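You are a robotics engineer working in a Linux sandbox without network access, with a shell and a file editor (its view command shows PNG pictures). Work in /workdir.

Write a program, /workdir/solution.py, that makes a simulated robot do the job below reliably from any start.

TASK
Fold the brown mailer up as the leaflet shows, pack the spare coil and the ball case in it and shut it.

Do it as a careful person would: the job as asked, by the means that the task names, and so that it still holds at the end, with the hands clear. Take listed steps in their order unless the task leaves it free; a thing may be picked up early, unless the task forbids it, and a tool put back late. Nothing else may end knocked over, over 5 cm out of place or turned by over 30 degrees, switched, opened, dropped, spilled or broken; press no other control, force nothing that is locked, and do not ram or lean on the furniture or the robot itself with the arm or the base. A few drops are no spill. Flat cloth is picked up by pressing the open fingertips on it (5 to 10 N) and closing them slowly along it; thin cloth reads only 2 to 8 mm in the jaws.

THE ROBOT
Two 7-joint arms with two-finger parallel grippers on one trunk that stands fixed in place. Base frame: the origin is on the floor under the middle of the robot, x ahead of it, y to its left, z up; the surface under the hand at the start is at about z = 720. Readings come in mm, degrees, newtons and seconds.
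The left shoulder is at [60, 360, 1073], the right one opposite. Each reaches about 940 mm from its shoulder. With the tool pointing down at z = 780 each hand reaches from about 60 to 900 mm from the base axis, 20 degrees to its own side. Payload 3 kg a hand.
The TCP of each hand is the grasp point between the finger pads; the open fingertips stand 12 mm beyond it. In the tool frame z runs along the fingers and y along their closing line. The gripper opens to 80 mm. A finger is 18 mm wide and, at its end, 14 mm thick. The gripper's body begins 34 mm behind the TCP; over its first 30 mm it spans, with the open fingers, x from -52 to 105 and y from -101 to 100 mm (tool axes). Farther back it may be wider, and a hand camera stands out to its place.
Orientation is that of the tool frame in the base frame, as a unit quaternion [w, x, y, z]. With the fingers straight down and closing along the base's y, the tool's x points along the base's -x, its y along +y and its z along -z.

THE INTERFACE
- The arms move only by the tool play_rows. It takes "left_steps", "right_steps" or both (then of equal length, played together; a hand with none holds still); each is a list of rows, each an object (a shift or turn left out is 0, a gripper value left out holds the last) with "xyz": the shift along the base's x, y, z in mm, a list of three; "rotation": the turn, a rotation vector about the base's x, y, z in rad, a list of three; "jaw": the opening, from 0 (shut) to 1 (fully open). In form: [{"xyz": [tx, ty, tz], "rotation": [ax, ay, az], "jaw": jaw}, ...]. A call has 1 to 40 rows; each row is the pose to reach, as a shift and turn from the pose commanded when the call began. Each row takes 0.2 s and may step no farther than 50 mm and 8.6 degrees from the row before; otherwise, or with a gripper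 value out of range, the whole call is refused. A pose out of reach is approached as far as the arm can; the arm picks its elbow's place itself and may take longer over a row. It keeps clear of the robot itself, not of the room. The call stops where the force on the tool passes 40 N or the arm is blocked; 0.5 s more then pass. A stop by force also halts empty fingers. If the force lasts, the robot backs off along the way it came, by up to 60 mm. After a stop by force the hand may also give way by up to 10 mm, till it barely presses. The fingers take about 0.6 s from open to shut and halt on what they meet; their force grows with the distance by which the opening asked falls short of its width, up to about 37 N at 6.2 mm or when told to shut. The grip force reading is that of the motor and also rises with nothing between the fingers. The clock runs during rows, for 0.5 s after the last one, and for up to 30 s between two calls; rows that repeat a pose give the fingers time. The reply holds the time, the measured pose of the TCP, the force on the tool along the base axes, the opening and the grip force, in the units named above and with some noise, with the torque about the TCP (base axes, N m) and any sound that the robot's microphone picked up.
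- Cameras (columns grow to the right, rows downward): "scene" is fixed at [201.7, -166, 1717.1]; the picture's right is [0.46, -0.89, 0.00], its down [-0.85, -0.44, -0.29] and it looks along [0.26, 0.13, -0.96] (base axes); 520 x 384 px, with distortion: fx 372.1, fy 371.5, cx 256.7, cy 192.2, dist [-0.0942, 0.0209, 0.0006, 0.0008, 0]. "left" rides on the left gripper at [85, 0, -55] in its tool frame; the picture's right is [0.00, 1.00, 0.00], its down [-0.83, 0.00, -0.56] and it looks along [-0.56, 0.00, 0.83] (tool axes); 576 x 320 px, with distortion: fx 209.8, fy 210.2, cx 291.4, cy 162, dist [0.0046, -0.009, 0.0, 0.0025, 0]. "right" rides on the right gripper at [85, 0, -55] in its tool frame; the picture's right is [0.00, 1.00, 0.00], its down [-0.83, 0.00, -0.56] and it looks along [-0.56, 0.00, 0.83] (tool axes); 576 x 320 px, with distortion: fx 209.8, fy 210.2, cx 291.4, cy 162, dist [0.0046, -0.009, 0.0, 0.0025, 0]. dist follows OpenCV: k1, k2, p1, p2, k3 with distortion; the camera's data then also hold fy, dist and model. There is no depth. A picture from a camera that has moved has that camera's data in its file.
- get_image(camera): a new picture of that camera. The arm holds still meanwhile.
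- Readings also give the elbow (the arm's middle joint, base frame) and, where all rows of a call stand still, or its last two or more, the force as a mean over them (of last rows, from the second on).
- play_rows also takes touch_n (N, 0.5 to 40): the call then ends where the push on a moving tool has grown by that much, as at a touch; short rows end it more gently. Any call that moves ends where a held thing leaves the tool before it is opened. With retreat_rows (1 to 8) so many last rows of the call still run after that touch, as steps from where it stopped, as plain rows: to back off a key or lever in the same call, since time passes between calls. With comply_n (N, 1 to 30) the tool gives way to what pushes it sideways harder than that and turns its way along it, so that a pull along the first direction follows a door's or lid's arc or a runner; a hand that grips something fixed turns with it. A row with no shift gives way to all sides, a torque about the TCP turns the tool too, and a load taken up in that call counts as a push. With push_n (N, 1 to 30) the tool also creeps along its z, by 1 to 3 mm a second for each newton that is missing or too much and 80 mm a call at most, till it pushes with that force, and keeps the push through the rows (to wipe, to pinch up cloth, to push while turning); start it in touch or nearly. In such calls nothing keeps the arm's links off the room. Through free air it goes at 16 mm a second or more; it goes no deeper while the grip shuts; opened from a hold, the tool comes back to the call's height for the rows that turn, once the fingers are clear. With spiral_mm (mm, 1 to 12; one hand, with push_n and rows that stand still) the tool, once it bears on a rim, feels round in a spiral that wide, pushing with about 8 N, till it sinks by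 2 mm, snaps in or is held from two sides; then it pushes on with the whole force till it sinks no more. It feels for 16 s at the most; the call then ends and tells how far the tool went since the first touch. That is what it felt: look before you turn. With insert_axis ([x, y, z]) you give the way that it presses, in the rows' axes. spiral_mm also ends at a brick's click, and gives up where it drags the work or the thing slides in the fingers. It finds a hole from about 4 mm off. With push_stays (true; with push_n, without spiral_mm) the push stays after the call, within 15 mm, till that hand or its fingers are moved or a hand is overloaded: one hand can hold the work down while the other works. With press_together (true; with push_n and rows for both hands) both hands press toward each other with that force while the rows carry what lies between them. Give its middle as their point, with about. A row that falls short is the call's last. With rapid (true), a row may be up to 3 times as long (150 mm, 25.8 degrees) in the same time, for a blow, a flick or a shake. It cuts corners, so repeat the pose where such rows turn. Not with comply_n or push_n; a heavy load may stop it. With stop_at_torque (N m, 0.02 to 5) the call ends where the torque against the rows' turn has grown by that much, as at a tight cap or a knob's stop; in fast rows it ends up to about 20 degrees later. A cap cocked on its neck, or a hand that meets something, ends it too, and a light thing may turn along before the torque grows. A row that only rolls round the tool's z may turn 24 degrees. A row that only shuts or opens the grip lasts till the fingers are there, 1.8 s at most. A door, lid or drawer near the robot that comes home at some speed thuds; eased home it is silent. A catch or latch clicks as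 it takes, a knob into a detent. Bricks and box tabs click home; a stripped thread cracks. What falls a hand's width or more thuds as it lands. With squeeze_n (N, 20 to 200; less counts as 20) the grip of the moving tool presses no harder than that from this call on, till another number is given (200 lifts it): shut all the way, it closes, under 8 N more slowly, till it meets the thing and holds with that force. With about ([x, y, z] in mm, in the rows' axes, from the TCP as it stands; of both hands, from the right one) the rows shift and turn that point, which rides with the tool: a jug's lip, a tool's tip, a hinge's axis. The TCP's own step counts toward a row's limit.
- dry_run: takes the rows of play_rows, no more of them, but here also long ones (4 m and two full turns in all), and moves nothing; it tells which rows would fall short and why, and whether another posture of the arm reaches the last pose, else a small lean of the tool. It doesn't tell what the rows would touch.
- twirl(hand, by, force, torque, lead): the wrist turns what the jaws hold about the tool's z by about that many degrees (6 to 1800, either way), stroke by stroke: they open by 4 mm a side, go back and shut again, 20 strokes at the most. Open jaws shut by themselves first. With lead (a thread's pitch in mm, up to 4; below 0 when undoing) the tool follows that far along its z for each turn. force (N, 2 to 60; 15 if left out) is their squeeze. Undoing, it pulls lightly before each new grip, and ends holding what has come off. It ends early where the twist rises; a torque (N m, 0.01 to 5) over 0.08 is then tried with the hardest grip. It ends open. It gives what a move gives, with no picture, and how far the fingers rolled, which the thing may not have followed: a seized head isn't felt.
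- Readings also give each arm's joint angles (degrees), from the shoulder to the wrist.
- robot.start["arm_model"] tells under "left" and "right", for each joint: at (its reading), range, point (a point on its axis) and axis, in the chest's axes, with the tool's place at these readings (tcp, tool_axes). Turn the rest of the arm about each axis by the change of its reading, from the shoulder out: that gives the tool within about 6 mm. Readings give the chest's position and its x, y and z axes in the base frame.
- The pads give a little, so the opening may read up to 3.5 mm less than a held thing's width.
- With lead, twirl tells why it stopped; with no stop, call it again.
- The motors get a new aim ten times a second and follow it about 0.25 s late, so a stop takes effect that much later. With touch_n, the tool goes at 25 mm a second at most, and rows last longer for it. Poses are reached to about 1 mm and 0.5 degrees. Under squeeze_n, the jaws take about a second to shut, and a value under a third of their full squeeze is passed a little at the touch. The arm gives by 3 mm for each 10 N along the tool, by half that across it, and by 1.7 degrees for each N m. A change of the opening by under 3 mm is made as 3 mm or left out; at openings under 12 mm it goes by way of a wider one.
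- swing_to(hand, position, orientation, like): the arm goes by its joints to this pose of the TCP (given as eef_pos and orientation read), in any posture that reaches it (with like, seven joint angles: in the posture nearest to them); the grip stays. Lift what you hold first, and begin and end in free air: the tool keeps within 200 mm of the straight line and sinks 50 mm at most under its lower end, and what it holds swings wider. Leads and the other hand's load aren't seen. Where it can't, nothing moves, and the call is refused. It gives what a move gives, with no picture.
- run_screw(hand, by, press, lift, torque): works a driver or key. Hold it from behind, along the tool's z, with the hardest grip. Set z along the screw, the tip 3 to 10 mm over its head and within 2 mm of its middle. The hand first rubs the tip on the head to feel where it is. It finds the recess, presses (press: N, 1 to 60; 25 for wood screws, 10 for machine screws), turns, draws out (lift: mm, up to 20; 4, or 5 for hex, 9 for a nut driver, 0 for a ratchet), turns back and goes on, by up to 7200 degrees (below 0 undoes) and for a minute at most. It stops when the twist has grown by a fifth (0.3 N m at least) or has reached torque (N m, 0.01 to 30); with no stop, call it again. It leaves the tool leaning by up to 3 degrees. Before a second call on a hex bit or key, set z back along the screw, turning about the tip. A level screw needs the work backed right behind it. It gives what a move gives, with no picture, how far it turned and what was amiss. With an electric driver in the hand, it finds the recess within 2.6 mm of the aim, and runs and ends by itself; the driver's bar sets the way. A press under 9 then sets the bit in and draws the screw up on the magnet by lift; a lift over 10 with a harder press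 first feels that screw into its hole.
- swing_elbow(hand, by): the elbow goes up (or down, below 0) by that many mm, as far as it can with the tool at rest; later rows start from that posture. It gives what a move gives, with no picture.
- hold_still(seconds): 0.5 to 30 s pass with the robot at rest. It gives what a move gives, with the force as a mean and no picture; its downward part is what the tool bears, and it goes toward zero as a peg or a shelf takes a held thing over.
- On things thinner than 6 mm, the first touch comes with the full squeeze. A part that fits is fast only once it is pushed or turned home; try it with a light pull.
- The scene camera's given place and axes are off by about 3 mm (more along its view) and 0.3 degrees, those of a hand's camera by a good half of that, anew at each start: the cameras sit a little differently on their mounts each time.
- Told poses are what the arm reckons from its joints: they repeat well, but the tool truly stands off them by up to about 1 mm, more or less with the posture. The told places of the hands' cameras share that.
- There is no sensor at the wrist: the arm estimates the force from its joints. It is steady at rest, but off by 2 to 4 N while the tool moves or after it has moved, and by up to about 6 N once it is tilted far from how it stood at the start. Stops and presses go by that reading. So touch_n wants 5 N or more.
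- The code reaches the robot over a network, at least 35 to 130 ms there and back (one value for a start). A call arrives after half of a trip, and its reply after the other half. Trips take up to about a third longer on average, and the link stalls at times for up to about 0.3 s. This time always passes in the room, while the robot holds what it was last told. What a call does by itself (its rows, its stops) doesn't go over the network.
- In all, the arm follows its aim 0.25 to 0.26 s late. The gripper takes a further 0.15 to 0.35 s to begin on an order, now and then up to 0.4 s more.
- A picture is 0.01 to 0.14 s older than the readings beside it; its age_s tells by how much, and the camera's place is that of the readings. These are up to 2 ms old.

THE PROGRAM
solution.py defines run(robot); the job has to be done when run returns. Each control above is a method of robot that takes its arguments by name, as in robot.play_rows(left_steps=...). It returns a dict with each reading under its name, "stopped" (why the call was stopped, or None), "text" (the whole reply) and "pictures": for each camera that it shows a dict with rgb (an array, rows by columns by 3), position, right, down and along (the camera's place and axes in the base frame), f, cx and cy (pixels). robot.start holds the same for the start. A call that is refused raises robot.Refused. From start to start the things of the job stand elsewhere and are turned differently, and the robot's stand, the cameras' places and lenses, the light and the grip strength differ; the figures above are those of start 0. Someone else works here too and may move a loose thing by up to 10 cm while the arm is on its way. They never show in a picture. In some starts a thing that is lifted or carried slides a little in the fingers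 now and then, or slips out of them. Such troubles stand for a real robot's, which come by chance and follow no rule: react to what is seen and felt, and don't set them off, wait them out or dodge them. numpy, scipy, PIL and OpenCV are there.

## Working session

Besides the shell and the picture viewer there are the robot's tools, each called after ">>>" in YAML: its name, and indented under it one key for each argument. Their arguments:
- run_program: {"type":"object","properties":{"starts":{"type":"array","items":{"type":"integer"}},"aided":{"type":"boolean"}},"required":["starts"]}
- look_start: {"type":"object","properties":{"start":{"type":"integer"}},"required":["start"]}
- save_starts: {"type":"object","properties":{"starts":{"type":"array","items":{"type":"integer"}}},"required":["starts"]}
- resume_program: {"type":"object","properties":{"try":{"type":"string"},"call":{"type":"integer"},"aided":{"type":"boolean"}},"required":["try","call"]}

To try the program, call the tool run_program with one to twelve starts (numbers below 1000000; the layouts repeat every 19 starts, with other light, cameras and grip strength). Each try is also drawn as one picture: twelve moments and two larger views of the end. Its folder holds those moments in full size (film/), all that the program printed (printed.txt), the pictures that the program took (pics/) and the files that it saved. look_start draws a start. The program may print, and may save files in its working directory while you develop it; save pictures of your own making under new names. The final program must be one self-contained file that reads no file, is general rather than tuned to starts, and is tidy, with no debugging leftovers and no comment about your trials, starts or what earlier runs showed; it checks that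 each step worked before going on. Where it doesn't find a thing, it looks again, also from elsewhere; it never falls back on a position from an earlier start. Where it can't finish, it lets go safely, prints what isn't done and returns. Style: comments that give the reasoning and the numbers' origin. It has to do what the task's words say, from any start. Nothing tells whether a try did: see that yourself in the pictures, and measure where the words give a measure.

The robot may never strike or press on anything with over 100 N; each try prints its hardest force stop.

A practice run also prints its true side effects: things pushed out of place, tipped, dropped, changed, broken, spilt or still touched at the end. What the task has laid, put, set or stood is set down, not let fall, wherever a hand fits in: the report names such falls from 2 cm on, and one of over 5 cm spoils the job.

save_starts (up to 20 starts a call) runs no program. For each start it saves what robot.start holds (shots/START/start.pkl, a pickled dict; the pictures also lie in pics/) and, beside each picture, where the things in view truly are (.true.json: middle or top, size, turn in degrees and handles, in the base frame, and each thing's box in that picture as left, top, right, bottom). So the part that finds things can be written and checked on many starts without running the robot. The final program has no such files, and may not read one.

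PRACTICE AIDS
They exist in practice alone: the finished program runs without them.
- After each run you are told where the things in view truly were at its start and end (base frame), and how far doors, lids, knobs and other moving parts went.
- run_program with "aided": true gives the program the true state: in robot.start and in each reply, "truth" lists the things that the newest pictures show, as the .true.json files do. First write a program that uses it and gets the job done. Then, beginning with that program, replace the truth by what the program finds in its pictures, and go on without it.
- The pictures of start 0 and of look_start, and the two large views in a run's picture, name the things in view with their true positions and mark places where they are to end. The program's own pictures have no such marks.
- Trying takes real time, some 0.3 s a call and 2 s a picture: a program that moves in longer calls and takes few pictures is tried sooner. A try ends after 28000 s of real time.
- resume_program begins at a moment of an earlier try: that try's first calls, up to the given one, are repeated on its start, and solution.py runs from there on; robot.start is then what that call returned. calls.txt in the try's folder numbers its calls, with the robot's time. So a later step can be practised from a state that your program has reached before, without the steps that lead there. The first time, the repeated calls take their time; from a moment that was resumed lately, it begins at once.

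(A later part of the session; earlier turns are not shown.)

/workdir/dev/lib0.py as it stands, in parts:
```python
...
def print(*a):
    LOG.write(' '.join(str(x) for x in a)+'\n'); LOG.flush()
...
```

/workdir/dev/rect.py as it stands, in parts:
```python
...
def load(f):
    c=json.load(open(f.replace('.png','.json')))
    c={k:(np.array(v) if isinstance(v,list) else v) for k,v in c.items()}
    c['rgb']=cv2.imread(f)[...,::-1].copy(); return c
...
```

```bash
cd /workdir && ls && ls dev dev/src && cat dev/src/10_motion.py
```

```text
a.png
build.py
dev
geo.py
last.sh
m1.png
m2.png
mont.py
pics
runs
shots
solution.py
start0
dev:
armd.py
e1.py
fake.py
hook.py
kin.py
lib0.py
rect.py
src
t1.py
top.py
x.py

dev/src:
10_motion.py
50_job.py
import re

import numpy as np
from scipy.spatial.transform import Rotation

TABLE = 720.0
SHOULDER = {"left": np.array([60.0, 360.0]), "right": np.array([60.0, -360.0])}
SIDE = {"left": -1, "right": 1}
SIDE_HAND = {-1: "left", 1: "right"}
OTHER = {"left": "right", "right": "left"}
TIP = 12.0          # the fingertips stand this far beyond the TCP
HALF_FINGER = 9.0   # half a finger's width
CARD = 2.8

HALF_BASE_X, HALF_BASE_Y = 88.3, 52.4
WALL = 61.0
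LID = 102.0
TUCK = 54.0
EAR_HINGE, EAR = 85.0, 46.5
WALL_TOP = 6.6
INNER_WALL = 57.0


def vec(*values):
    return np.array(values, float)


def heading(degrees):
    return vec(np.cos(np.radians(degrees)), np.sin(np.radians(degrees)))


def turned(v, degrees):
    c, s = heading(degrees)
    v = np.asarray(v, float)
    return np.stack([c * v[..., 0] - s * v[..., 1], s * v[..., 0] + c * v[..., 1]], -1)


def wrap(degrees, middle=0.0):
    return (degrees - middle + 180) % 360 - 180 + middle


class Trouble(Exception):
    """A step did not go as planned."""


class Pose:
    def __init__(self, xy, z, camera, lean=(0, 0), jaw=None):
        self.xy, self.z, self.camera = np.array(xy, float), float(z), float(camera)
        self.lean, self.jaw = np.array(lean, float), jaw

    def but(self, **changes):
        return Pose(**{**vars(self), **changes})

    def position(self):
        return vec(*self.xy, TABLE + self.z)

    def rotation(self):
        tilt = Rotation.from_rotvec(vec(-self.lean[1], self.lean[0], 0), degrees=True)
        return tilt * Rotation.from_euler("xz", [180, self.camera], degrees=True)

    def on_tip(self):
        """The pose that puts the fingertips, not the TCP, at this place."""
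        back = -TIP * self.rotation().apply([0, 0, 1])
        return self.but(xy=self.xy + back[:2], z=self.z + back[2])

    def toward(self, other, part):
        return Pose(*(a + (b - a) * part for a, b in zip(
            (self.xy, self.z, self.camera, self.lean), (other.xy, other.z, other.camera, other.lean))), other.jaw)


class Frame:
    def __init__(self, xy=(0, 0), yaw=0.0):
        self.xy, self.yaw = np.array(xy, float), float(yaw)

    def point(self, xy):
        return self.xy + turned(xy, self.yaw)

    def local(self, xy):
        return turned(np.asarray(xy) - self.xy, -self.yaw)

    def pose(self, pose):
        return pose.but(xy=self.point(pose.xy), camera=pose.camera + self.yaw, lean=turned(pose.lean, self.yaw))

    def local_pose(self, pose):
        return pose.but(xy=self.local(pose.xy), camera=pose.camera - self.yaw, lean=turned(pose.lean, -self.yaw))


ROOM = Frame()


class Arms:
    def __init__(self, robot):
        self.robot, self.reading = robot, robot.start
        self.aim = {hand: self.measured(hand) for hand in SHOULDER}
        self.jaw = {hand: None for hand in SHOULDER}

    def measured(self, hand, frame=ROOM):
        x, y, z = self.reading[hand + "_eef_pos"]
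        rotation = Rotation.from_quat(np.roll(self.reading[hand + "_orientation"], -1))
        up = -rotation.apply([0, 0, 1])
        angle = np.degrees(np.arccos(np.clip(up[2], -1, 1)))
        lean = up[:2] * angle / max(np.hypot(*up[:2]), 1e-9)
        side = (Pose((0, 0), 0, 0, lean).rotation().inv() * rotation).apply([1, 0, 0])
        camera = -np.degrees(np.arctan2(side[1], side[0]))
        return frame.local_pose(self.in_range(hand, Pose((x, y), z - TABLE, camera, lean)))

    def width(self, hand):
        return self.reading[hand + "_gripper_width"]

    def at(self, hand, frame=ROOM):
        return frame.local_pose(self.aim[hand])

    @staticmethod
    def in_range(hand, pose):
        dx, dy = pose.xy - SHOULDER[hand]
        return pose.but(camera=wrap(pose.camera, np.degrees(np.arctan2(dy, dx)) - SIDE[hand] * 135))

    def rows(self, paths, frame, step, turn):
        rows = {hand: [] for hand in paths}
        now = {hand: self.aim[hand] for hand in paths}
        for i in range(max(map(len, paths.values()))):
            goal = {hand: self.in_range(hand, frame.pose(path[min(i, len(path) - 1)])) for hand, path in paths.items()}
            count = 1
            for hand in paths:
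                a, b = now[hand], goal[hand]
                angle = np.hypot(b.camera - a.camera, np.linalg.norm(b.lean - a.lean))
                count = max(count, np.linalg.norm(b.position() - a.position()) / step, angle / turn)
            count = int(np.ceil(count - 1e-6))
            for hand in paths:
                rows[hand] += [now[hand].toward(goal[hand], k / count) for k in range(1, count + 1)]
            now = goal
        return rows

    def row(self, hand, pose):
        start = self.aim[hand]
        row = {"xyz": (pose.position() - start.position()).tolist(),
               "rotation": (pose.rotation() * start.rotation().inv()).as_rotvec().tolist()}
        # An order to shut that is given again makes shut fingers open for a moment, so only changes are sent.
        if pose.jaw not in (None, self.jaw[hand]):
            row["jaw"], self.jaw[hand] = pose.jaw / 80, pose.jaw
        return row

    def move(self, paths, frame=ROOM, step=40.0, turn=8.0, knocks=2, **options):
        rows = self.rows(paths, frame, step, turn)
        while any(rows.values()):
            steps = {hand + "_steps": [self.row(hand, pose) for pose in rows[hand][:40]] for hand in rows}
            self.reading = self.robot.play_rows(**steps, **options)
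            stop = self.reading["stopped"]
            if not stop and "out of reach" not in self.reading["text"]:
                for hand in rows:
                    self.aim[hand], rows[hand] = rows[hand][:40][-1].but(jaw=None), rows[hand][40:]
                continue
            # After a stop the robot takes the measured poses of both hands as its aims.
            resting = {hand: [self.aim[hand]] for hand in SHOULDER if hand not in rows}
            self.aim = {hand: self.measured(hand) for hand in SHOULDER}
            row = re.search(r"row (\d+).*passed its limit", stop or "")
            if not row or not knocks:
                raise Trouble(stop or "a hand could not reach its place")
            # A fingertip that chatters on something hard trips the limit too, so go on from just before the stop.
            knocks -= 1
            if resting:
                self.move(resting, step=2, knocks=0)
            done = max(int(row.group(1)) - 2, 0)
            rows = self.rows({hand: rows[hand][done:] for hand in rows}, ROOM, step, turn)

    def wait(self, seconds):
        self.reading = self.robot.hold_still(seconds=seconds)

    def travel(self, goals, frame=ROOM, height=110.0, **options):
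        """Up, across and down again."""
        paths = {}
        for hand, goal in goals.items():
            now = self.at(hand, frame)
            paths[hand] = [now.but(z=max(now.z, height)), goal.but(z=max(goal.z, height)), goal]
        self.move(paths, frame, **options)

    def grip(self, hand, jaw, **options):
        self.move({hand: [self.aim[hand].but(jaw=jaw)]}, **options)
        return self.width(hand)
```

```bash
cd /workdir && cat dev/src/50_job.py && cat dev/hook.py && cat build.py && cat last.sh mont.py
```

```text
class Job:
    def __init__(self, robot):
        self.arms = Arms(robot)
        self.box = Frame()

    def go(self, hand, *poses, **options):
        self.arms.move({hand: list(poses)}, self.box, **options)

    def note(self, *a):
        pass

    def retire(self, *hands):
        """Up and back to the hand's own side, where it is out of the other hand's way."""
        paths = {}
        for hand in hands or SHOULDER:
            now, side = self.arms.at(hand, self.box), -1 if hand == "left" else 1
            paths[hand] = [now.but(z=max(now.z, 130)), Pose((side * 220, 0), 190, -90 + side * 45)]
        self.arms.move(paths, self.box)

    def hold_down(self, hand, xy, away, lean=20, opening=50):
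        """Press the card to the table with both fingertips, about 18 N, leaning away from the other hand."""
        pose = Pose(xy, 9, away, lean * heading(away), jaw=opening).on_tip()
        self.arms.travel({hand: pose.but(z=pose.z + 6)}, self.box)
        self.go(hand, pose.but(z=pose.z - 9.5), step=2.5)

    def flap_finger(self, hinge, out, floor):
        def finger(reach, z, lean=0):
            """Where the hand is when the inner corner of its fingertip is at this place."""
            reach, z = vec(reach, z + floor - TIP) + HALF_FINGER * heading(-lean)
            return Pose(hinge + reach * heading(out), z, out, lean * heading(out)).on_tip()
        return finger

    def pick_edge(self, hand, hinge, out, length):
        """Lift the free edge of a flap that lies flat, by the friction of a shut finger, and get below it."""
        finger = self.flap_finger(hinge, out, TIP)
        self.arms.travel({hand: finger(length + 7, 8).but(jaw=0)}, self.box)
        self.go(hand, finger(length + 7, -2), step=3)
        finger = self.flap_finger(hinge, out, self.arms.measured(hand).z)
        arc = [(length - 5) * heading(a) + (0, 0.4) for a in (5, 10, 15, 20, 25, 30)]
        self.go(hand, finger(length + 7, 2), finger(length + 4, 0.7), finger(length - 5, 0.7), step=3)
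        self.go(hand, *(finger(*p) for p in arc))
        self.arms.wait(2.5)
        self.note("lift")
        self.go(hand, finger(length + 8, 22), finger(length + 8, 4), step=10)
        self.go(hand, finger(length + 4, 0.8), finger(length - 3, 0.8), step=7)
        return finger

    def raise_flap(self, hand, hinge, out, length, angle, seconds, lean=20):
        finger = self.pick_edge(hand, hinge, out, length)

        def behind(degrees):
            tilt = min(lean, degrees / 3)
            if degrees + tilt < 85:
                return finger(*((length - 3) * heading(degrees) - 7 * heading(90 - tilt)), tilt)
            radius = np.interp(degrees, (90, angle), (length - 11, length - 18))
            return finger(*(radius * heading(degrees) + CARD / 2 * heading(degrees - 90) + (0, CARD / 2)), tilt)

        self.go(hand, *map(behind, np.linspace(10, angle, 14)), step=7)
        self.arms.wait(seconds)
        self.note("over")
        self.go(hand, behind(100), finger(length / 2 + 5, length - 8, lean), step=12)

    def front_wall(self):
        self.hold_down("left", (10, 22), 105, 28)
        self.raise_flap("right", vec(26, -HALF_BASE_Y), -90, WALL, 137, 10)
        self.note("front wall")
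        self.retire()

    def back_ear(self, side, angle, seconds):
        hand = SIDE_HAND[side]
        self.hold_down(OTHER[hand], (-side * 35, 78), 90 + side * 90, 28)
        self.raise_flap(hand, vec(side * EAR_HINGE, 78), 90 - side * 90, EAR, angle, seconds)
        self.note("back ear")
        self.retire()

    def front_ear(self):
        def pinch(degrees):
            return Pose(vec(-EAR_HINGE, -HALF_BASE_Y) + 32 * heading(180 - degrees), 42, -degrees)

        self.hold_down("right", (60, 80), 0, 28)
        self.arms.travel({"left": pinch(15).but(xy=pinch(0).xy - (0, 3), jaw=60)}, self.box)
        self.go("left", pinch(15))
        self.arms.grip("left", 0, squeeze_n=20)
        self.go("left", *(pinch(a) for a in np.linspace(15, 143, 18)))
        self.arms.wait(10)
        self.note("over")
        self.go("left", *(pinch(a) for a in np.linspace(143, 90, 8)))
        self.arms.grip("left", 25)
        self.go("left", pinch(90).but(z=110))
        self.note("front ear")
        self.retire()

    def raise_side(self, side):
        hand, out = SIDE_HAND[side], 90 - side * 90
        top = WALL + WALL_TOP / 2
        self.hold_down(OTHER[hand], (-side * 35, 12), out + 180, 28)
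        self.pick_edge(hand, vec(side * (HALF_BASE_X + top), 0), out, INNER_WALL + WALL_TOP / 2)
        finger = self.flap_finger(vec(side * HALF_BASE_X, 0), out, TIP + 0.5)

        def point(outer, fold, along):
            return (WALL * heading(outer) + WALL_TOP * heading(outer + fold / 2) + along * heading(outer + fold)
                    + CARD / 2 * heading(outer + fold - 90) + (0, CARD / 2))

        self.go(hand, *(finger(*(point(a, f, INNER_WALL - 3) - (0, 7))) for a, f in ((0, 12), (0, 25), (10, 35), (25, 45))),
                *(finger(*point(a, f, d), 20) for a, f, d in ((45, 55, 46), (65, 60, 44), (85, 65, 42), (90, 90, 40), (90, 115, 36))), step=8)
        self.arms.wait(8)
        self.note("over")
        self.go(hand, *(finger(*point(a, f, d), 20) for a, f, d in ((90, 90, 40), (70, 70, 44), (45, 50, 46), (30, 40, 50))), step=15)
        self.note("side")
        self.retire()

    def roll_side(self, side):
        hand = SIDE_HAND[side]

        def straddle(out, z, lean, opening):
            """The outer pad's tip is out from the side wall's crease and z above the table."""
            q, z = vec(out, z) + opening / 2 * heading(180 - lean)
            return Pose((side * (HALF_BASE_X + q), -12), z, -90, (side * lean, 0), jaw=opening).on_tip()

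        self.arms.travel({hand: straddle(115, 60, 33, 45)}, self.box, height=150)
        for a in ((50, 46, 33, 45), (1.4, 46, 33, 45), (1.4, 44, 16, 42), (1.4, 42, 0, 36), (1.4, 32, 0, 30), (1.4, 24, 0, 22), (1.4, 24, 0, 15)):
            self.go(hand, straddle(*a), step=6, turn=4)
            self.note(a)
        self.go(hand, straddle(1.4, 24, 0, 9.4).but(jaw=0), squeeze_n=200)
        self.arms.wait(1)
        self.note("shut")
        self.arms.grip(hand, 30)
        self.go(hand, self.arms.at(hand, self.box).but(z=130))
        self.note("rolled")
        self.retire()

import pickle, os
LOG = open('log.txt', 'w')
np.set_printoptions(precision=1, suppress=True, linewidth=200)
def log(*a):
    LOG.write(' '.join(str(x) for x in a) + '\n'); LOG.flush()
class Proxy:
    def __init__(s, robot, n):
        s.r, s.n, s.start, s.Refused, s.T, s.rec = robot, n, robot.start, robot.Refused, {}, []
        s.seen(robot.start)
    def seen(s, r):
        t = r.get('truth'); s.new = {}
        if t:
            for x in (t['things'] if isinstance(t, dict) else t): s.new[x['name'].replace('brown mailer ', '')] = x
        s.T.update(s.new)
    def __getattr__(s, k):
        def f(**kw):
            r = getattr(s.r, k)(**kw); s.n += 1; s.seen(r); s.last = r
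            if k == 'play_rows':
                s.rec.append((s.n, kw, {h: r[h + '_joint angles'] for h in SHOULDER}, {h: (r[h + '_eef_pos'], r[h + '_orientation']) for h in SHOULDER}))
                extra = [l for l in r['text'].split('\n') if not l.startswith(('left_', 'right_', 'chest', 'clock', 'left joints', 'right joints', 'truth', 'stops so far'))]
                if extra: log('   !', s.n, [e[:220] for e in extra])
            return r
        return f
def ini(k): return ''.join(w[0] for w in k.split())
def note(self, tag='', cams=None):
    p = self.arms.robot; T = {}
    for c in cams or CAMS:
        r = p.get_image(camera=c); T.update(p.new)
    m = T.get('brown mailer'); r = self.arms.reading
    s = '%d t=%.0f %s:' % (p.n, r['clock'], tag)
    if m: s += ' box%s z%.0f yaw%.0f tilt%s' % (self.box.local(m['centre'][:2]).round().astype(int), m['centre'][2] - 721, wrap(m['yaw'] - self.box.yaw), m['tilt'])
    log(s, ' '.join('%s=%.0f' % (ini(k), v['now']) for k, v in sorted(T.items()) if 'now' in v and abs(v['now']) > 1.5))
    s = '     '
    for h in SHOULDER:
        a, b = self.arms.measured(h, self.box), self.arms.at(h, self.box); F = np.array(r[h + '_wrist_force']); q = r[h + '_joint angles']
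        s += '%s(%.0f %.0f %.0f) e%s F%s w%.0f q567(%.0f %.0f %.0f) Ey%.0f | ' % (h[0], *a.xy, a.z, a.position() - b.position(), np.r_[turned(F[:2], -self.box.yaw), F[2]].round().astype(int), r[h + '_gripper_width'], *q[4:], r[h + '_elbow'][1])
    log(s)
Job.note = note
def true_frame(job, cams=('scene',)):
    p = job.arms.robot
    for c in cams: p.get_image(camera=c)
    m = p.T['brown mailer']; job.box = Frame(m['centre'][:2], m['yaw'])
def run(robot):
    p = Proxy(robot, CALL); job = Job(p)
    if STATE:
        st = pickle.loads(STATE)
        job.arms.aim = {h: Pose(**v) for h, v in st.pop('aim').items()}; job.box = Frame(**st.pop('box')); job.arms.jaw = st.pop('jaw'); vars(job).update(st)
    try:
        for stage in STAGES:
            exec(stage, globals(), {'job': job, 'p': p})
            st = {k: v for k, v in vars(job).items() if k != 'arms'}
            st['box'] = vars(job.box); st['jaw'] = job.arms.jaw; st['aim'] = {h: vars(v) for h, v in job.arms.aim.items()}
            pickle.dump(st, open('state_%d.pkl' % p.n, 'wb')); log('== call', p.n, 'after', stage)
    except Trouble as e:
        log('TROUBLE', e); job.note('trouble', ('scene', 'left', 'right'))
    finally:
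        pickle.dump(p.rec, open('rec.pkl', 'wb'))
def brief(job, h, tag=''):
    a, b = job.arms.measured(h, job.box), job.arms.at(h, job.box); r = job.arms.reading; F = np.array(r[h + '_wrist_force'])
    log(job.arms.robot.n, tag, 'cmd', np.r_[b.xy, b.z], 'is', np.r_[a.xy, a.z], 'F', np.r_[turned(F[:2], -job.box.yaw), F[2]], 'w', r[h + '_gripper_width'], 'T', np.array(r[h + '_torque']).round(2).tolist())
"""build.py [--from RUN CALL] [--cams a,b] stage... : development build;  build.py final : the real one"""
import sys,glob
src=''.join(open(f).read() for f in sorted(glob.glob('dev/src/*.py')))
a=sys.argv[1:]
if a==['final']:
    open('solution.py','w').write(src); sys.exit()
call,state,cams=0,None,('scene',)
while a[0].startswith('--'):
    if a[0]=='--from':
        call=int(a[2]); state=open(glob.glob('runs/%s*/state_%d.pkl'%(a[1],call))[0],'rb').read(); a=a[3:]
    else: cams=tuple(a[1].split(',')); a=a[2:]
open('solution.py','w').write(src+'\nCALL=%d\nSTATE=%r\nCAMS=%r\nSTAGES=%r\n'%(call,state,cams,a)+open('dev/hook.py').read()+open('dev/x.py').read())
cd /workdir; d=$(ls -d runs/* | tail -1); echo $d; cat $d/log.txt 2>/dev/null || cat $(find $d -name log.txt)
import sys,glob
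from PIL import Image, ImageDraw
def mont(fs,out,cols=3,scale=1,rot=True):
    w,h=int(576*scale),int(384*scale) if any('scene' in f for f in fs) else int(320*scale)
    W=Image.new('RGB',(w*cols,h*((len(fs)+cols-1)//cols)))
    for i,f in enumerate(fs):
        im=Image.open(f).convert('RGB')
        if rot and 'scene' not in f and 'film' not in f: im=im.rotate(180)
        if scale!=1: im=im.resize((int(im.width*scale),int(im.height*scale)),Image.BICUBIC)
        ImageDraw.Draw(im).text((3,3),f.split('/')[-1],fill=(255,255,0))
        W.paste(im,(w*(i%cols),h*(i//cols)))
    W.save(out)
if __name__=='__main__':
    d=sorted(glob.glob('runs/*'))[-1] if sys.argv[1]=='last' else glob.glob('runs/%s*'%sys.argv[1])[0]
    fs=[f for f in sorted(glob.glob(d+'/pics/*.png')) if '/000_' not in f]
    a,b=(int(sys.argv[2]),int(sys.argv[3])) if len(sys.argv)>3 else (0,len(fs))
    cols=int(sys.argv[4]) if len(sys.argv)>4 else 3
    sc=float(sys.argv[5]) if len(sys.argv)>5 else 1
    print(d,len(fs)); mont(fs[a:b],sys.argv[6] if len(sys.argv)>6 else 'm1.png',cols,sc)
```

View /workdir/start0/pics/000_scene.png

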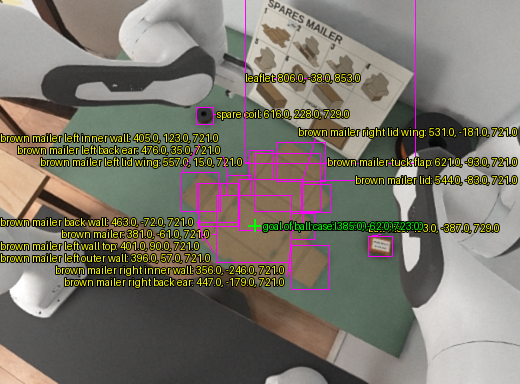

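```bash
cd /workdir && ls pics runs | head -60; ./last.sh; cat dev/x.py | head -80; cat dev/fake.py
```

```text
pics:

runs:
002_start0
003_start0
004_start0
005_start0
006_start0
007_start5
008_start5
009_start5
010_start9
011_start9
012_start2
013_start2
014_start2
015_start2
016_start2
017_start2
018_start2
019_start2
020_start2
021_start5
022_start5
023_start5
024_start5
025_start5
026_start7
027_start7
028_start7
runs/028_start7
== call 0 after true_frame(job,())
== call 1 after job.retire()
   ! 5 ['stopped in row 4 (right hand): the force on the tool passed its limit at 40 N (the readings are from after the stop); the commanded pose is now the measured one']
   ! 8 ['stopped in row 7 (left hand): the force on the tool passed its limit at 40 N (the readings are from after the stop); the commanded pose is now the measured one']
14 t=26 lift: box[1 4] z0 yaw0 tilt0 
     l(9 30 18) e[0.6 2.9 8.1] F[-2 -3 19] w50 q567(-6 58 -137) Ey287 | r(26 -110 41) e[ 0.2  0.2 -0.1] F[ 1 -1 -2] w0 q567(-10 18 59) Ey-211 | 
20 t=45 over: box[1 4] z0 yaw0 tilt0 
     l(9 31 18) e[0.7 3.1 8.1] F[-2 -3 19] w50 q567(-6 58 -137) Ey287 | r(26 -35 40) e[ 0.2 -0.1 -0.5] F[0 0 0] w0 q567(-23 3 75) Ey-148 | 
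23 t=48 front wall: box[1 4] z0 yaw0 tilt0 
     l(9 31 18) e[0.7 3.1 8.1] F[-2 -2 18] w50 q567(-6 58 -137) Ey287 | r(26 -100 61) e[ 0.1  0.6 -0.3] F[ 2 -1 -1] w0 q567(-24 3 81) Ey-152 | 
== call 24 after job.front_wall()
== call 25 after true_frame(job,("left",))
34 t=68 lift: box[1 1] z1 yaw0 tilt0 lbe=27
     l(-135 79 35) e[-5.2  0.9  1.4] F[-13  -1   1] w0 q567(-14 27 -64) Ey301 | r(41 79 18) e[0.8 1.1 7.6] F[ 4 -4 18] w50 q567(57 19 -110) Ey-241 | 
40 t=86 over: box[1 2] z1 yaw0 tilt0 lbe=144
     l(-74 78 27) e[ 0.3 -0.1 -0.1] F[-2  1  2] w0 q567(-3 19 -78) Ey352 | r(41 80 18) e[0.8 1.5 7.7] F[ 3 -3 18] w50 q567(57 19 -110) Ey-241 | 
43 t=88 back ear: box[1 2] z1 yaw0 tilt0 lbe=86
     l(-126 78 48) e[-0.1  0.4  0.2] F[ 0  0 -1] w0 q567(-3 21 -83) Ey383 | r(41 80 18) e[0.8 1.5 7.7] F[ 4 -3 18] w50 q567(57 19 -110) Ey-241 | 
== call 44 after job.back_ear(-1,146,10)
== call 45 after true_frame(job,("left",))
54 t=118 over: box[0 0] z1 yaw0 tilt0 lbe=86
     l(-59 -33 42) e[0.1 0.2 0. ] F[0 0 0] w0 q567(-40 25 2) Ey322 | r(66 82 18) e[0.  1.5 7.7] F[ 1 -3 18] w50 q567(60 21 -114) Ey-247 | 
59 t=122 front ear: box[0 0] z1 yaw0 tilt0 lbe=86
     l(-85 -21 109) e[-0.2 -0.3 -0.7] F[1 1 0] w25 q567(-20 28 38) Ey320 | r(66 82 18) e[0.  1.5 7.6] F[ 2 -3 16] w50 q567(60 21 -114) Ey-247 | 
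== call 60 after job.front_ear()
== call 61 after true_frame(job,("left",))
70 t=141 lift: box[2 0] z0 yaw0 tilt0 lbe=86 liw=14 lwt=13
     l(-214 1 42) e[-4.9  0.8  1. ] F[-11  -2   3] w0 q567(-37 22 -54) Ey386 | r(43 14 18) e[1.9 1.6 7.5] F[ 5 -4 19] w50 q567(71 15 -121) Ey-232 | 
76 t=160 over: box[2 0] z0 yaw0 tilt0 lbe=86 liw=20 low=63 lwt=113
     l(-62 -0 61) e[ 0.  -0.   0.1] F[ 0 -2  0] w0 q567(-18 14 -63) Ey384 | r(42 14 18) e[1.6 1.9 7.5] F[ 5 -3 19] w50 q567(71 15 -121) Ey-232 | 
79 t=163 side: box[2 0] z0 yaw0 tilt0 lbe=86 liw=11 low=27 lwt=67
     l(-176 -0 92) e[ 0.7 -0.3 -0.1] F[ 0  1 -1] w0 q567(-15 20 -76) Ey453 | r(42 14 18) e[1.2 2.2 7.6] F[ 4 -3 19] w50 q567(71 15 -121) Ey-232 | 
== call 80 after job.raise_side(-1)
== call 81 after true_frame(job,("left",))
== call 83 after job.hold_down("right",(70,12),0,28)
87 t=177 (50, 46, 33, 45): box[0 1] z0 yaw0 tilt0 lbe=86 liw=13 low=43 lwt=88
     l(-126 -12 69) e[-0.1 -0.   0.3] F[-1 -1  1] w45 q567(27 15 -21) Ey424 | r(75 13 18) e[-0.2  1.3  7.7] F[ 1 -6 21] w50 q567(75 16 -126) Ey-246 | 
90 t=180 (1.4, 46, 33, 45): box[0 1] z0 yaw0 tilt0 lbe=86 liw=11 low=89 lwt=73
     l(-78 -12 68) e[-0.2  0.2 -0. ] F[-4 -3 -1] w46 q567(27 12 -17) Ey398 | r(75 13 18) e[-0.2  1.4  7.7] F[ 1 -5 20] w50 q567(75 16 -126) Ey-246 | 
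93 t=182 (1.4, 44, 16, 42): box[0 1] z0 yaw0 tilt0 lbe=86 liw=14 low=88 lwt=93
     l(-74 -12 61) e[-0.7  0.2  0.1] F[ 1 -2  0] w42 q567(16 14 4) Ey309 | r(75 14 18) e[-0.2  1.5  7.7] F[ 1 -4 20] w50 q567(75 16 -126) Ey-246 | 
96 t=183 (1.4, 42, 0, 36): box[0 1] z0 yaw0 tilt0 lbe=86 liw=16 low=90 lwt=110
     l(-72 -12 54) e[ 0.2 -0.1  0.4] F[0 0 3] w36 q567(-0 22 25) Ey247 | r(75 14 18) e[-0.2  1.5  7.7] F[ 1 -3 21] w50 q567(75 16 -126) Ey-246 | 
99 t=184 (1.4, 32, 0, 30): box[0 1] z0 yaw0 tilt0 lbe=86 liw=18 low=89 lwt=125
     l(-75 -12 44) e[-0.2 -0.1 -0.2] F[-1 -1  2] w30 q567(-0 20 25) Ey246 | r(75 14 18) e[-0.2  1.5  7.7] F[ 1 -3 20] w50 q567(75 16 -126) Ey-246 | 
102 t=187 (1.4, 24, 0, 22): box[0 1] z0 yaw0 tilt0 lbe=86 liw=14 low=89 lwt=137
     l(-78 -11 41) e[0.8 0.7 5.2] F[ 0 -4 12] w24 q567(-0 19 24) Ey247 | r(75 14 18) e[-0.2  1.6  7.6] F[ 0 -2 19] w50 q567(75 16 -126) Ey-246 | 
105 t=188 (1.4, 24, 0, 15): box[0 1] z0 yaw0 tilt0 lbe=86 liw=13 low=86 lwt=142
     l(-81 -11 41) e[1.1 0.9 4.8] F[-1 -3 11] w22 q567(0 19 24) Ey249 | r(75 14 18) e[-0.2  1.6  7.6] F[ 0 -2 20] w50 q567(75 16 -126) Ey-246 | 
109 t=191 shut: box[0 1] z0 yaw0 tilt0 lbe=86 liw=8 low=82 lwt=148
     l(-84 -11 40) e[0.5 1.  4.4] F[-1 -3 11] w21 q567(0 19 23) Ey251 | r(75 14 18) e[-0.2  1.6  7.6] F[ 0 -2 19] w50 q567(75 16 -126) Ey-246 | 
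   ! 111 ['left hand out of reach, approached as far as the arm can: row 3 (row 3: the arm would meet the other arm; short by 17.0 mm and 0.0 degrees)']
TROUBLE a hand could not reach its place
114 t=195 trouble: box[0 1] z0 yaw0 tilt0 lbe=85 liw=11 low=50 lwt=88
     l(-85 -12 113) e[0. 0. 0.] F[ 0 -1  1] w28 q567(-0 28 24) Ey271 | r(75 14 18) e[0. 0. 0.] F[ 0 -2 20] w50 q567(75 16 -126) Ey-246 | 
def x1(job):
    job.arms.travel({"left": Pose((-18, 25), 22, 90, (0, 20), jaw=30),
                          "right": Pose((30, -150), 22, -90, jaw=0)}, job.box)
    job.press("left"); brief(job,'left')
    for z in (16,14,13.5,13,12.5,12,11.5,11,10):
        job.go('right',Pose((30,-150),z,-90),step=2); brief(job,'right')
    for z in (14,13.5,13,12.5,12,11.5):
        try:
            job.go('right',Pose((30,-150),16,-90),Pose((30,-150),z,-90),step=2); brief(job,'right','down')
            job.go('right',Pose((30,-135),z,-90),step=3); brief(job,'right','slid')
            job.go('right',Pose((30,-135),16,-90),step=3)
        except Trouble as e:
            log(e); brief(job,'right')
"""offline stand-in: kinematics only. usage: python3 dev/fake.py X Y YAW stage..."""
import pickle,sys,glob,numpy as np
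sys.path.insert(0,'dev'); from kin import Arm
from scipy.spatial.transform import Rotation as Rot
st=pickle.load(open('shots/7/start.pkl','rb')); ARM={h:Arm(st,h) for h in('left','right')}
RAD={'fore':51,'hub':51,'plate':48,'l6':51,'l7':51,'palm':36,'cam':30,'fing':14}
def segs(h,q):
    t,R,P,A=ARM[h].fk(q); z=R[:,2]
    M=np.array([A[4],-A[5]]).T; s=np.linalg.lstsq(M,P[5]-P[4],rcond=None)[0]; W=P[4]+A[4]*s[0]
    top=t+z*((W-t)@z); f=A[4]*np.sign(A[4]@(W-P[3])); a=A[5]*(1 if h=='right' else -1)
    return {'fore':(W-384*f,W-200*f),'hub':(W,W+85*a),'plate':(W+75*a,W-200*f+20*a),'l6':(W,top),'l7':(top-z*30,t-z*125),'palm':(t-z*65-R[:,1]*70,t-z*65+R[:,1]*70),'cam':(t-z*65-R[:,0]*25,t-z*65+R[:,0]*82),'fing':(t,t-z*40)},P[3]
U=np.linspace(0,1,14)[:,None]
def cloud(h,q):
    S,E=segs(h,q); return np.vstack([a+(b-a)*U for a,b in S.values()]),np.repeat([RAD[k] for k in S],14),[k for k in S for _ in range(14)],E
class Fake:
    class Refused(Exception): pass
    def __init__(s):
        s.q={h:np.array(st[h+'_joint angles']) for h in ARM}; s.cmd={h:ARM[h].fk(s.q[h])[:2] for h in ARM}; s.n=0; s.t=0; s.w={h:80 for h in ARM}; s.start=s.reply(); s.reset()
    def reset(s): s.worst=(999,); s.lim=(999,); s.elb=0; s.far=0; s.err=0; s.low=(999,)
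    def reply(s):
        r={'stopped':None,'text':'','clock':s.t}
        for h in ARM:
            p,R=s.cmd[h]; r[h+'_eef_pos']=[p[0],p[1],max(p[2],732.3)]; r[h+'_orientation']=np.roll(Rot.from_matrix(R).as_quat(),1); r[h+'_gripper_width']=max(s.w[h],2.8); r[h+'_wrist_force']=[0,0,15]; r[h+'_joint angles']=s.q[h]
        return r
    def hold_still(s,seconds): s.t+=seconds; return s.reply()
    def play_rows(s,**k):
        s.n+=1; base=dict(s.cmd); hs=[h for h in ARM if h+'_steps' in k]; N=len(k[hs[0]+'_steps']); s.t+=N*.2+.6
        for i in range(N):
            for h in hs:
                r=k[h+'_steps'][i]; p=base[h][0]+r['xyz']; R=Rot.from_rotvec(r['rotation']).as_matrix()@base[h][1]
                s.cmd[h]=(p,R); s.q[h]=ARM[h].follow(s.q[h],p,R); s.w[h]=r.get('jaw',s.w[h]/80)*80
                s.err=max(s.err,np.linalg.norm(ARM[h].fk(s.q[h])[0]-p))
                m=np.minimum(s.q[h]-ARM[h].lim[:,0],ARM[h].lim[:,1]-s.q[h]); s.lim=min(s.lim,(round(m.min()),h[0],'q%d'%(m.argmin()+1),s.n))
            (a,ra,na,_),(b,rb,nb,E)=cloud('left',s.q['left']),cloud('right',s.q['right'])
            D=np.linalg.norm(a[:,None]-b[None],axis=2)-ra[:,None]-rb[None]; u,v=np.unravel_index(D.argmin(),D.shape)
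            s.worst=min(s.worst,(round(D.min()),na[u],nb[v],s.n,i+1)); s.elb=min(s.elb,round(E[1]))
            for c,r_,n_ in((a,ra,na),(b,rb,nb)):
                s.far=max(s.far,round((c[:,0]+r_)[c[:,2]-r_<990].max(initial=0)))
        return s.reply()
def load():
    G={}; exec(''.join(open(f).read() for f in sorted(glob.glob('dev/src/*.py'))),G); return G
def check(x,y,yaw,stages,G=None):
    G=G or load(); f=Fake(); job=G['Job'](f); job.box=G['Frame']((x,y),yaw); job.retire(); out=[]
    for s in stages:
        f.reset(); t=f.t; exec(s,G,{'job':job}); out.append('%-28s gap%s lim%s elbowY%d far%+d err%.0f t%.0f'%(s[:28],f.worst,f.lim,f.elb,f.far-x,f.err,f.t-t))
    return out
if __name__=='__main__':
    G=load()
    for x in sys.argv[1].split(','):
        print('base x',x); print('\n'.join(check(float(x),float(sys.argv[2]),float(sys.argv[3]),sys.argv[4:],G)))
```

```bash
cd /workdir && python3 -c "
import json
t=json.load(open('shots/7/pics/000_scene.true.json'))
for x in (t['things'] if isinstance(t,dict) else t): print(x)
" | cut -c1-420; cat dev/rect.py; cat dev/top.py | head -40; cat geo.py | head -60
```

```text
{'name': 'brown mailer', 'centre': [521.0, 25.0, 721.0], 'size': [176.0, 105.0, 3.0], 'yaw': -95.0, 'tilt': 0, 'foot_top_z': [720.0, 723.0], 'box': [238, 213, 310, 270]}
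{'name': 'spare coil', 'centre': [614.0, 223.0, 729.0], 'size': [50.0, 50.0, 18.0], 'yaw': -171.0, 'tilt': 0, 'foot_top_z': [720.0, 738.0], 'box': [190, 258, 210, 279]}
{'name': 'brown mailer inside', 'top': [525.0, 25.0, 723.0], 'size': [132.0, 78.0], 'yaw': -95.0}
{'name': 'ball case', 'centre': [662.0, -241.0, 729.0], 'size': [56.0, 40.0, 18.0], 'yaw': -132.0, 'tilt': 0, 'foot_top_z': [720.0, 738.0]}
{'name': 'brown mailer left wall top', 'centre': [535.0, 177.0, 721.0], 'moves': 'turns', 'axis': [1.0, -0.09, 0.0], 'pivot': [535.0, 174.0, 721.0], 'now': 0.0, 'shut_open': [90.0, 0.0], 'box': [221, 263, 250, 287]}
{'name': 'brown mailer left inner wall', 'centre': [538.0, 210.0, 721.0], 'handles': [[540.0, 233.0, 721.0]], 'moves': 'turns', 'axis': [1.0, -0.09, 0.0], 'pivot': [535.0, 181.0, 721.0], 'now': 0.0, 'shut_open': [90.0, 0.0], 'box': [205, 264, 248, 302]}
{'name': 'brown mailer left outer wall', 'centre': [532.0, 144.0, 721.0], 'moves': 'turns', 'axis': [1.0, -0.09, 0.0], 'pivot': [529.0, 113.0, 721.0], 'now': -0.0, 'shut_open': [90.0, 0.0], 'box': [222, 247, 268, 286]}
{'name': 'brown mailer left back ear', 'centre': [612.0, 125.0, 721.0], 'handles': [[610.0, 143.0, 721.0]], 'moves': 'turns', 'axis': [1.0, -0.09, 0.0], 'pivot': [612.0, 102.0, 721.0], 'now': 0.0, 'shut_open': [90.0, 0.0], 'box': [215, 234, 238, 257]}
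{'name': 'brown mailer left front ear', 'centre': [450.0, 140.0, 721.0], 'handles': [[455.0, 157.0, 721.0]], 'moves': 'turns', 'axis': [1.0, -0.09, 0.0], 'pivot': [445.0, 117.0, 721.0], 'now': -0.0, 'shut_open': [90.0, 0.0], 'box': [258, 271, 286, 293]}
{'name': 'brown mailer left lid wing', 'centre': [694.0, 109.0, 721.0], 'handles': [[706.0, 130.0, 721.0]], 'moves': 'turns', 'axis': [1.0, -0.09, 0.0], 'pivot': [690.0, 87.0, 721.0], 'now': 0.0, 'shut_open': [90.0, 0.0], 'box': [201, 222, 224, 236]}
{'name': 'brown mailer right inner wall', 'centre': [504.0, -160.0, 721.0], 'handles': [[502.0, -182.0, 721.0]], 'moves': 'turns', 'axis': [-1.0, 0.09, 0.0], 'pivot': [507.0, -130.0, 721.0], 'now': 0.0, 'shut_open': [90.0, 0.0]}
{'name': 'brown mailer right wall top', 'centre': [507.0, -127.0, 721.0], 'moves': 'turns', 'axis': [-1.0, 0.09, 0.0], 'pivot': [507.0, -124.0, 721.0], 'now': 0.0, 'shut_open': [90.0, 0.0]}
{'name': 'brown mailer back wall', 'centre': [604.0, 18.0, 721.0], 'moves': 'turns', 'axis': [-0.09, -1.0, 0.0], 'pivot': [573.0, 20.0, 721.0], 'now': -0.0, 'shut_open': [90.0, 0.0], 'box': [223, 197, 276, 247]}
{'name': 'brown mailer right outer wall', 'centre': [510.0, -93.0, 721.0], 'moves': 'turns', 'axis': [-1.0, 0.09, 0.0], 'pivot': [513.0, -63.0, 721.0], 'now': -0.0, 'shut_open': [90.0, 0.0]}
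{'name': 'brown mailer front wall', 'centre': [439.0, 33.0, 721.0], 'moves': 'turns', 'axis': [0.09, 1.0, 0.0], 'pivot': [469.0, 30.0, 721.0], 'now': 0.0, 'shut_open': [90.0, 0.0], 'box': [269, 230, 318, 285]}
{'name': 'brown mailer right back ear', 'centre': [592.0, -90.0, 721.0], 'handles': [[587.0, -107.0, 721.0]], 'moves': 'turns', 'axis': [-1.0, 0.09, 0.0], 'pivot': [597.0, -67.0, 721.0], 'now': 0.0, 'shut_open': [90.0, 0.0]}
import json,glob,sys,numpy as np,cv2
sys.path.insert(0,'dev')
from top import project
def load(f):
    c=json.load(open(f.replace('.png','.json')))
    c={k:(np.array(v) if isinstance(v,list) else v) for k,v in c.items()}
    c['rgb']=cv2.imread(f)[...,::-1].copy(); return c
def rect(c,O,yaw,box=(-240,240,-140,290),s=0.5,z=722.8):
    xs=np.arange(box[0],box[1],s); ys=np.arange(box[3],box[2],-s); X,Y=np.meshgrid(xs,ys)
    a=np.radians(yaw); P=np.stack([O[0]+X*np.cos(a)-Y*np.sin(a),O[1]+X*np.sin(a)+Y*np.cos(a),X*0+z],-1)
    u,v=project(c,P); return cv2.remap(c['rgb'],u.astype('f4'),v.astype('f4'),cv2.INTER_CUBIC)
import pickle, numpy as np, cv2, sys
def project(c,P):
    d=P-c['position']; z=d@c['along']; x=(d@c['right'])/z; y=(d@c['down'])/z
    k1,k2,p1,p2,k3=c['dist']; r2=x*x+y*y; g=1+k1*r2+k2*r2*r2+k3*r2**3
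    u=c['f']*(x*g+2*p1*x*y+p2*(r2+2*x*x))+c['cx']; v=c['fy']*(y*g+p1*(r2+2*y*y)+2*p2*x*y)+c['cy']
    bad=(z<=0)|(r2>3.2)
    return np.where(bad,-9,u),np.where(bad,-9,v)
if __name__=='__main__':
    xs=np.arange(1250,50,-4.); ys=np.arange(900,-800,-4.)
    X,Y=np.meshgrid(xs,ys,indexing='ij'); P=np.stack([X,Y,X*0+720],-1)
    ims=[]
    for i in range(19):
        d=pickle.load(open(f'shots/{i}/start.pkl','rb')); c=d['scene'] if 'scene' in d else d['pictures']['scene']
        u,v=project(c,P); im=cv2.remap(c['rgb'],u.astype('f4'),v.astype('f4'),cv2.INTER_LINEAR)
        for x in range(200,1250,200): cv2.line(im,(0,int((1250-x)/4)),(len(ys),int((1250-x)/4)),(255,255,0),1); cv2.putText(im,str(x),(0,int((1250-x)/4)),0,.4,(255,0,0))
        for y in range(-600,900,300): cv2.line(im,(int((900-y)/4),0),(int((900-y)/4),len(xs)),(255,255,0),1); cv2.putText(im,str(y),(int((900-y)/4),10),0,.4,(255,0,0))
        cv2.putText(im,str(i),(5,30),0,.8,(0,255,255),2); ims.append(im)
        print(i,c['position'],d['left_eef_pos'],d['right_eef_pos'],d['right_elbow'],d['chest position'])
    ims.append(ims[0]*0)
    cv2.imwrite('a.png',np.vstack([np.hstack(ims[r*4:r*4+4]) for r in range(5)])[...,::-1])
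import json, numpy as np, collections
acc=collections.defaultdict(list)
for i in range(19):
    T={}
    for c in ['scene','left','right']:
        for t in json.load(open(f'shots/{i}/pics/000_{c}.true.json'))['things']: T[t['name']]=t
    m=T['brown mailer']; c=np.array(m['centre']); 
    # refine the yaw from axes
    a=np.radians(m['yaw']); R=np.array([[np.cos(a),-np.sin(a),0],[np.sin(a),np.cos(a),0],[0,0,1]])
    for n,t in T.items():
        if n.startswith('brown mailer '):
            for k in ['centre','pivot','top']:
                if k in t: acc[n[13:],k].append(R.T@(np.array(t[k])-c))
            if 'handles' in t: acc[n[13:],'handle'].append(R.T@(np.array(t['handles'][0])-c))
            if 'axis' in t: acc[n[13:],'axis'].append(R.T@np.array(t['axis']))
            if 'shut_open' in t: acc[n[13:],'so'].append(t['shut_open']+[t['now']])
    print(i,m['centre'],m['yaw'],[ (n,t.get('centre'),t.get('yaw')) for n,t in T.items() if not n.startswith('brown') and n not in('spare coil','ball case')])
for k in sorted(acc): print(k,len(acc[k]),np.mean(acc[k],0).round(1),np.std(acc[k],0).round(1))
```

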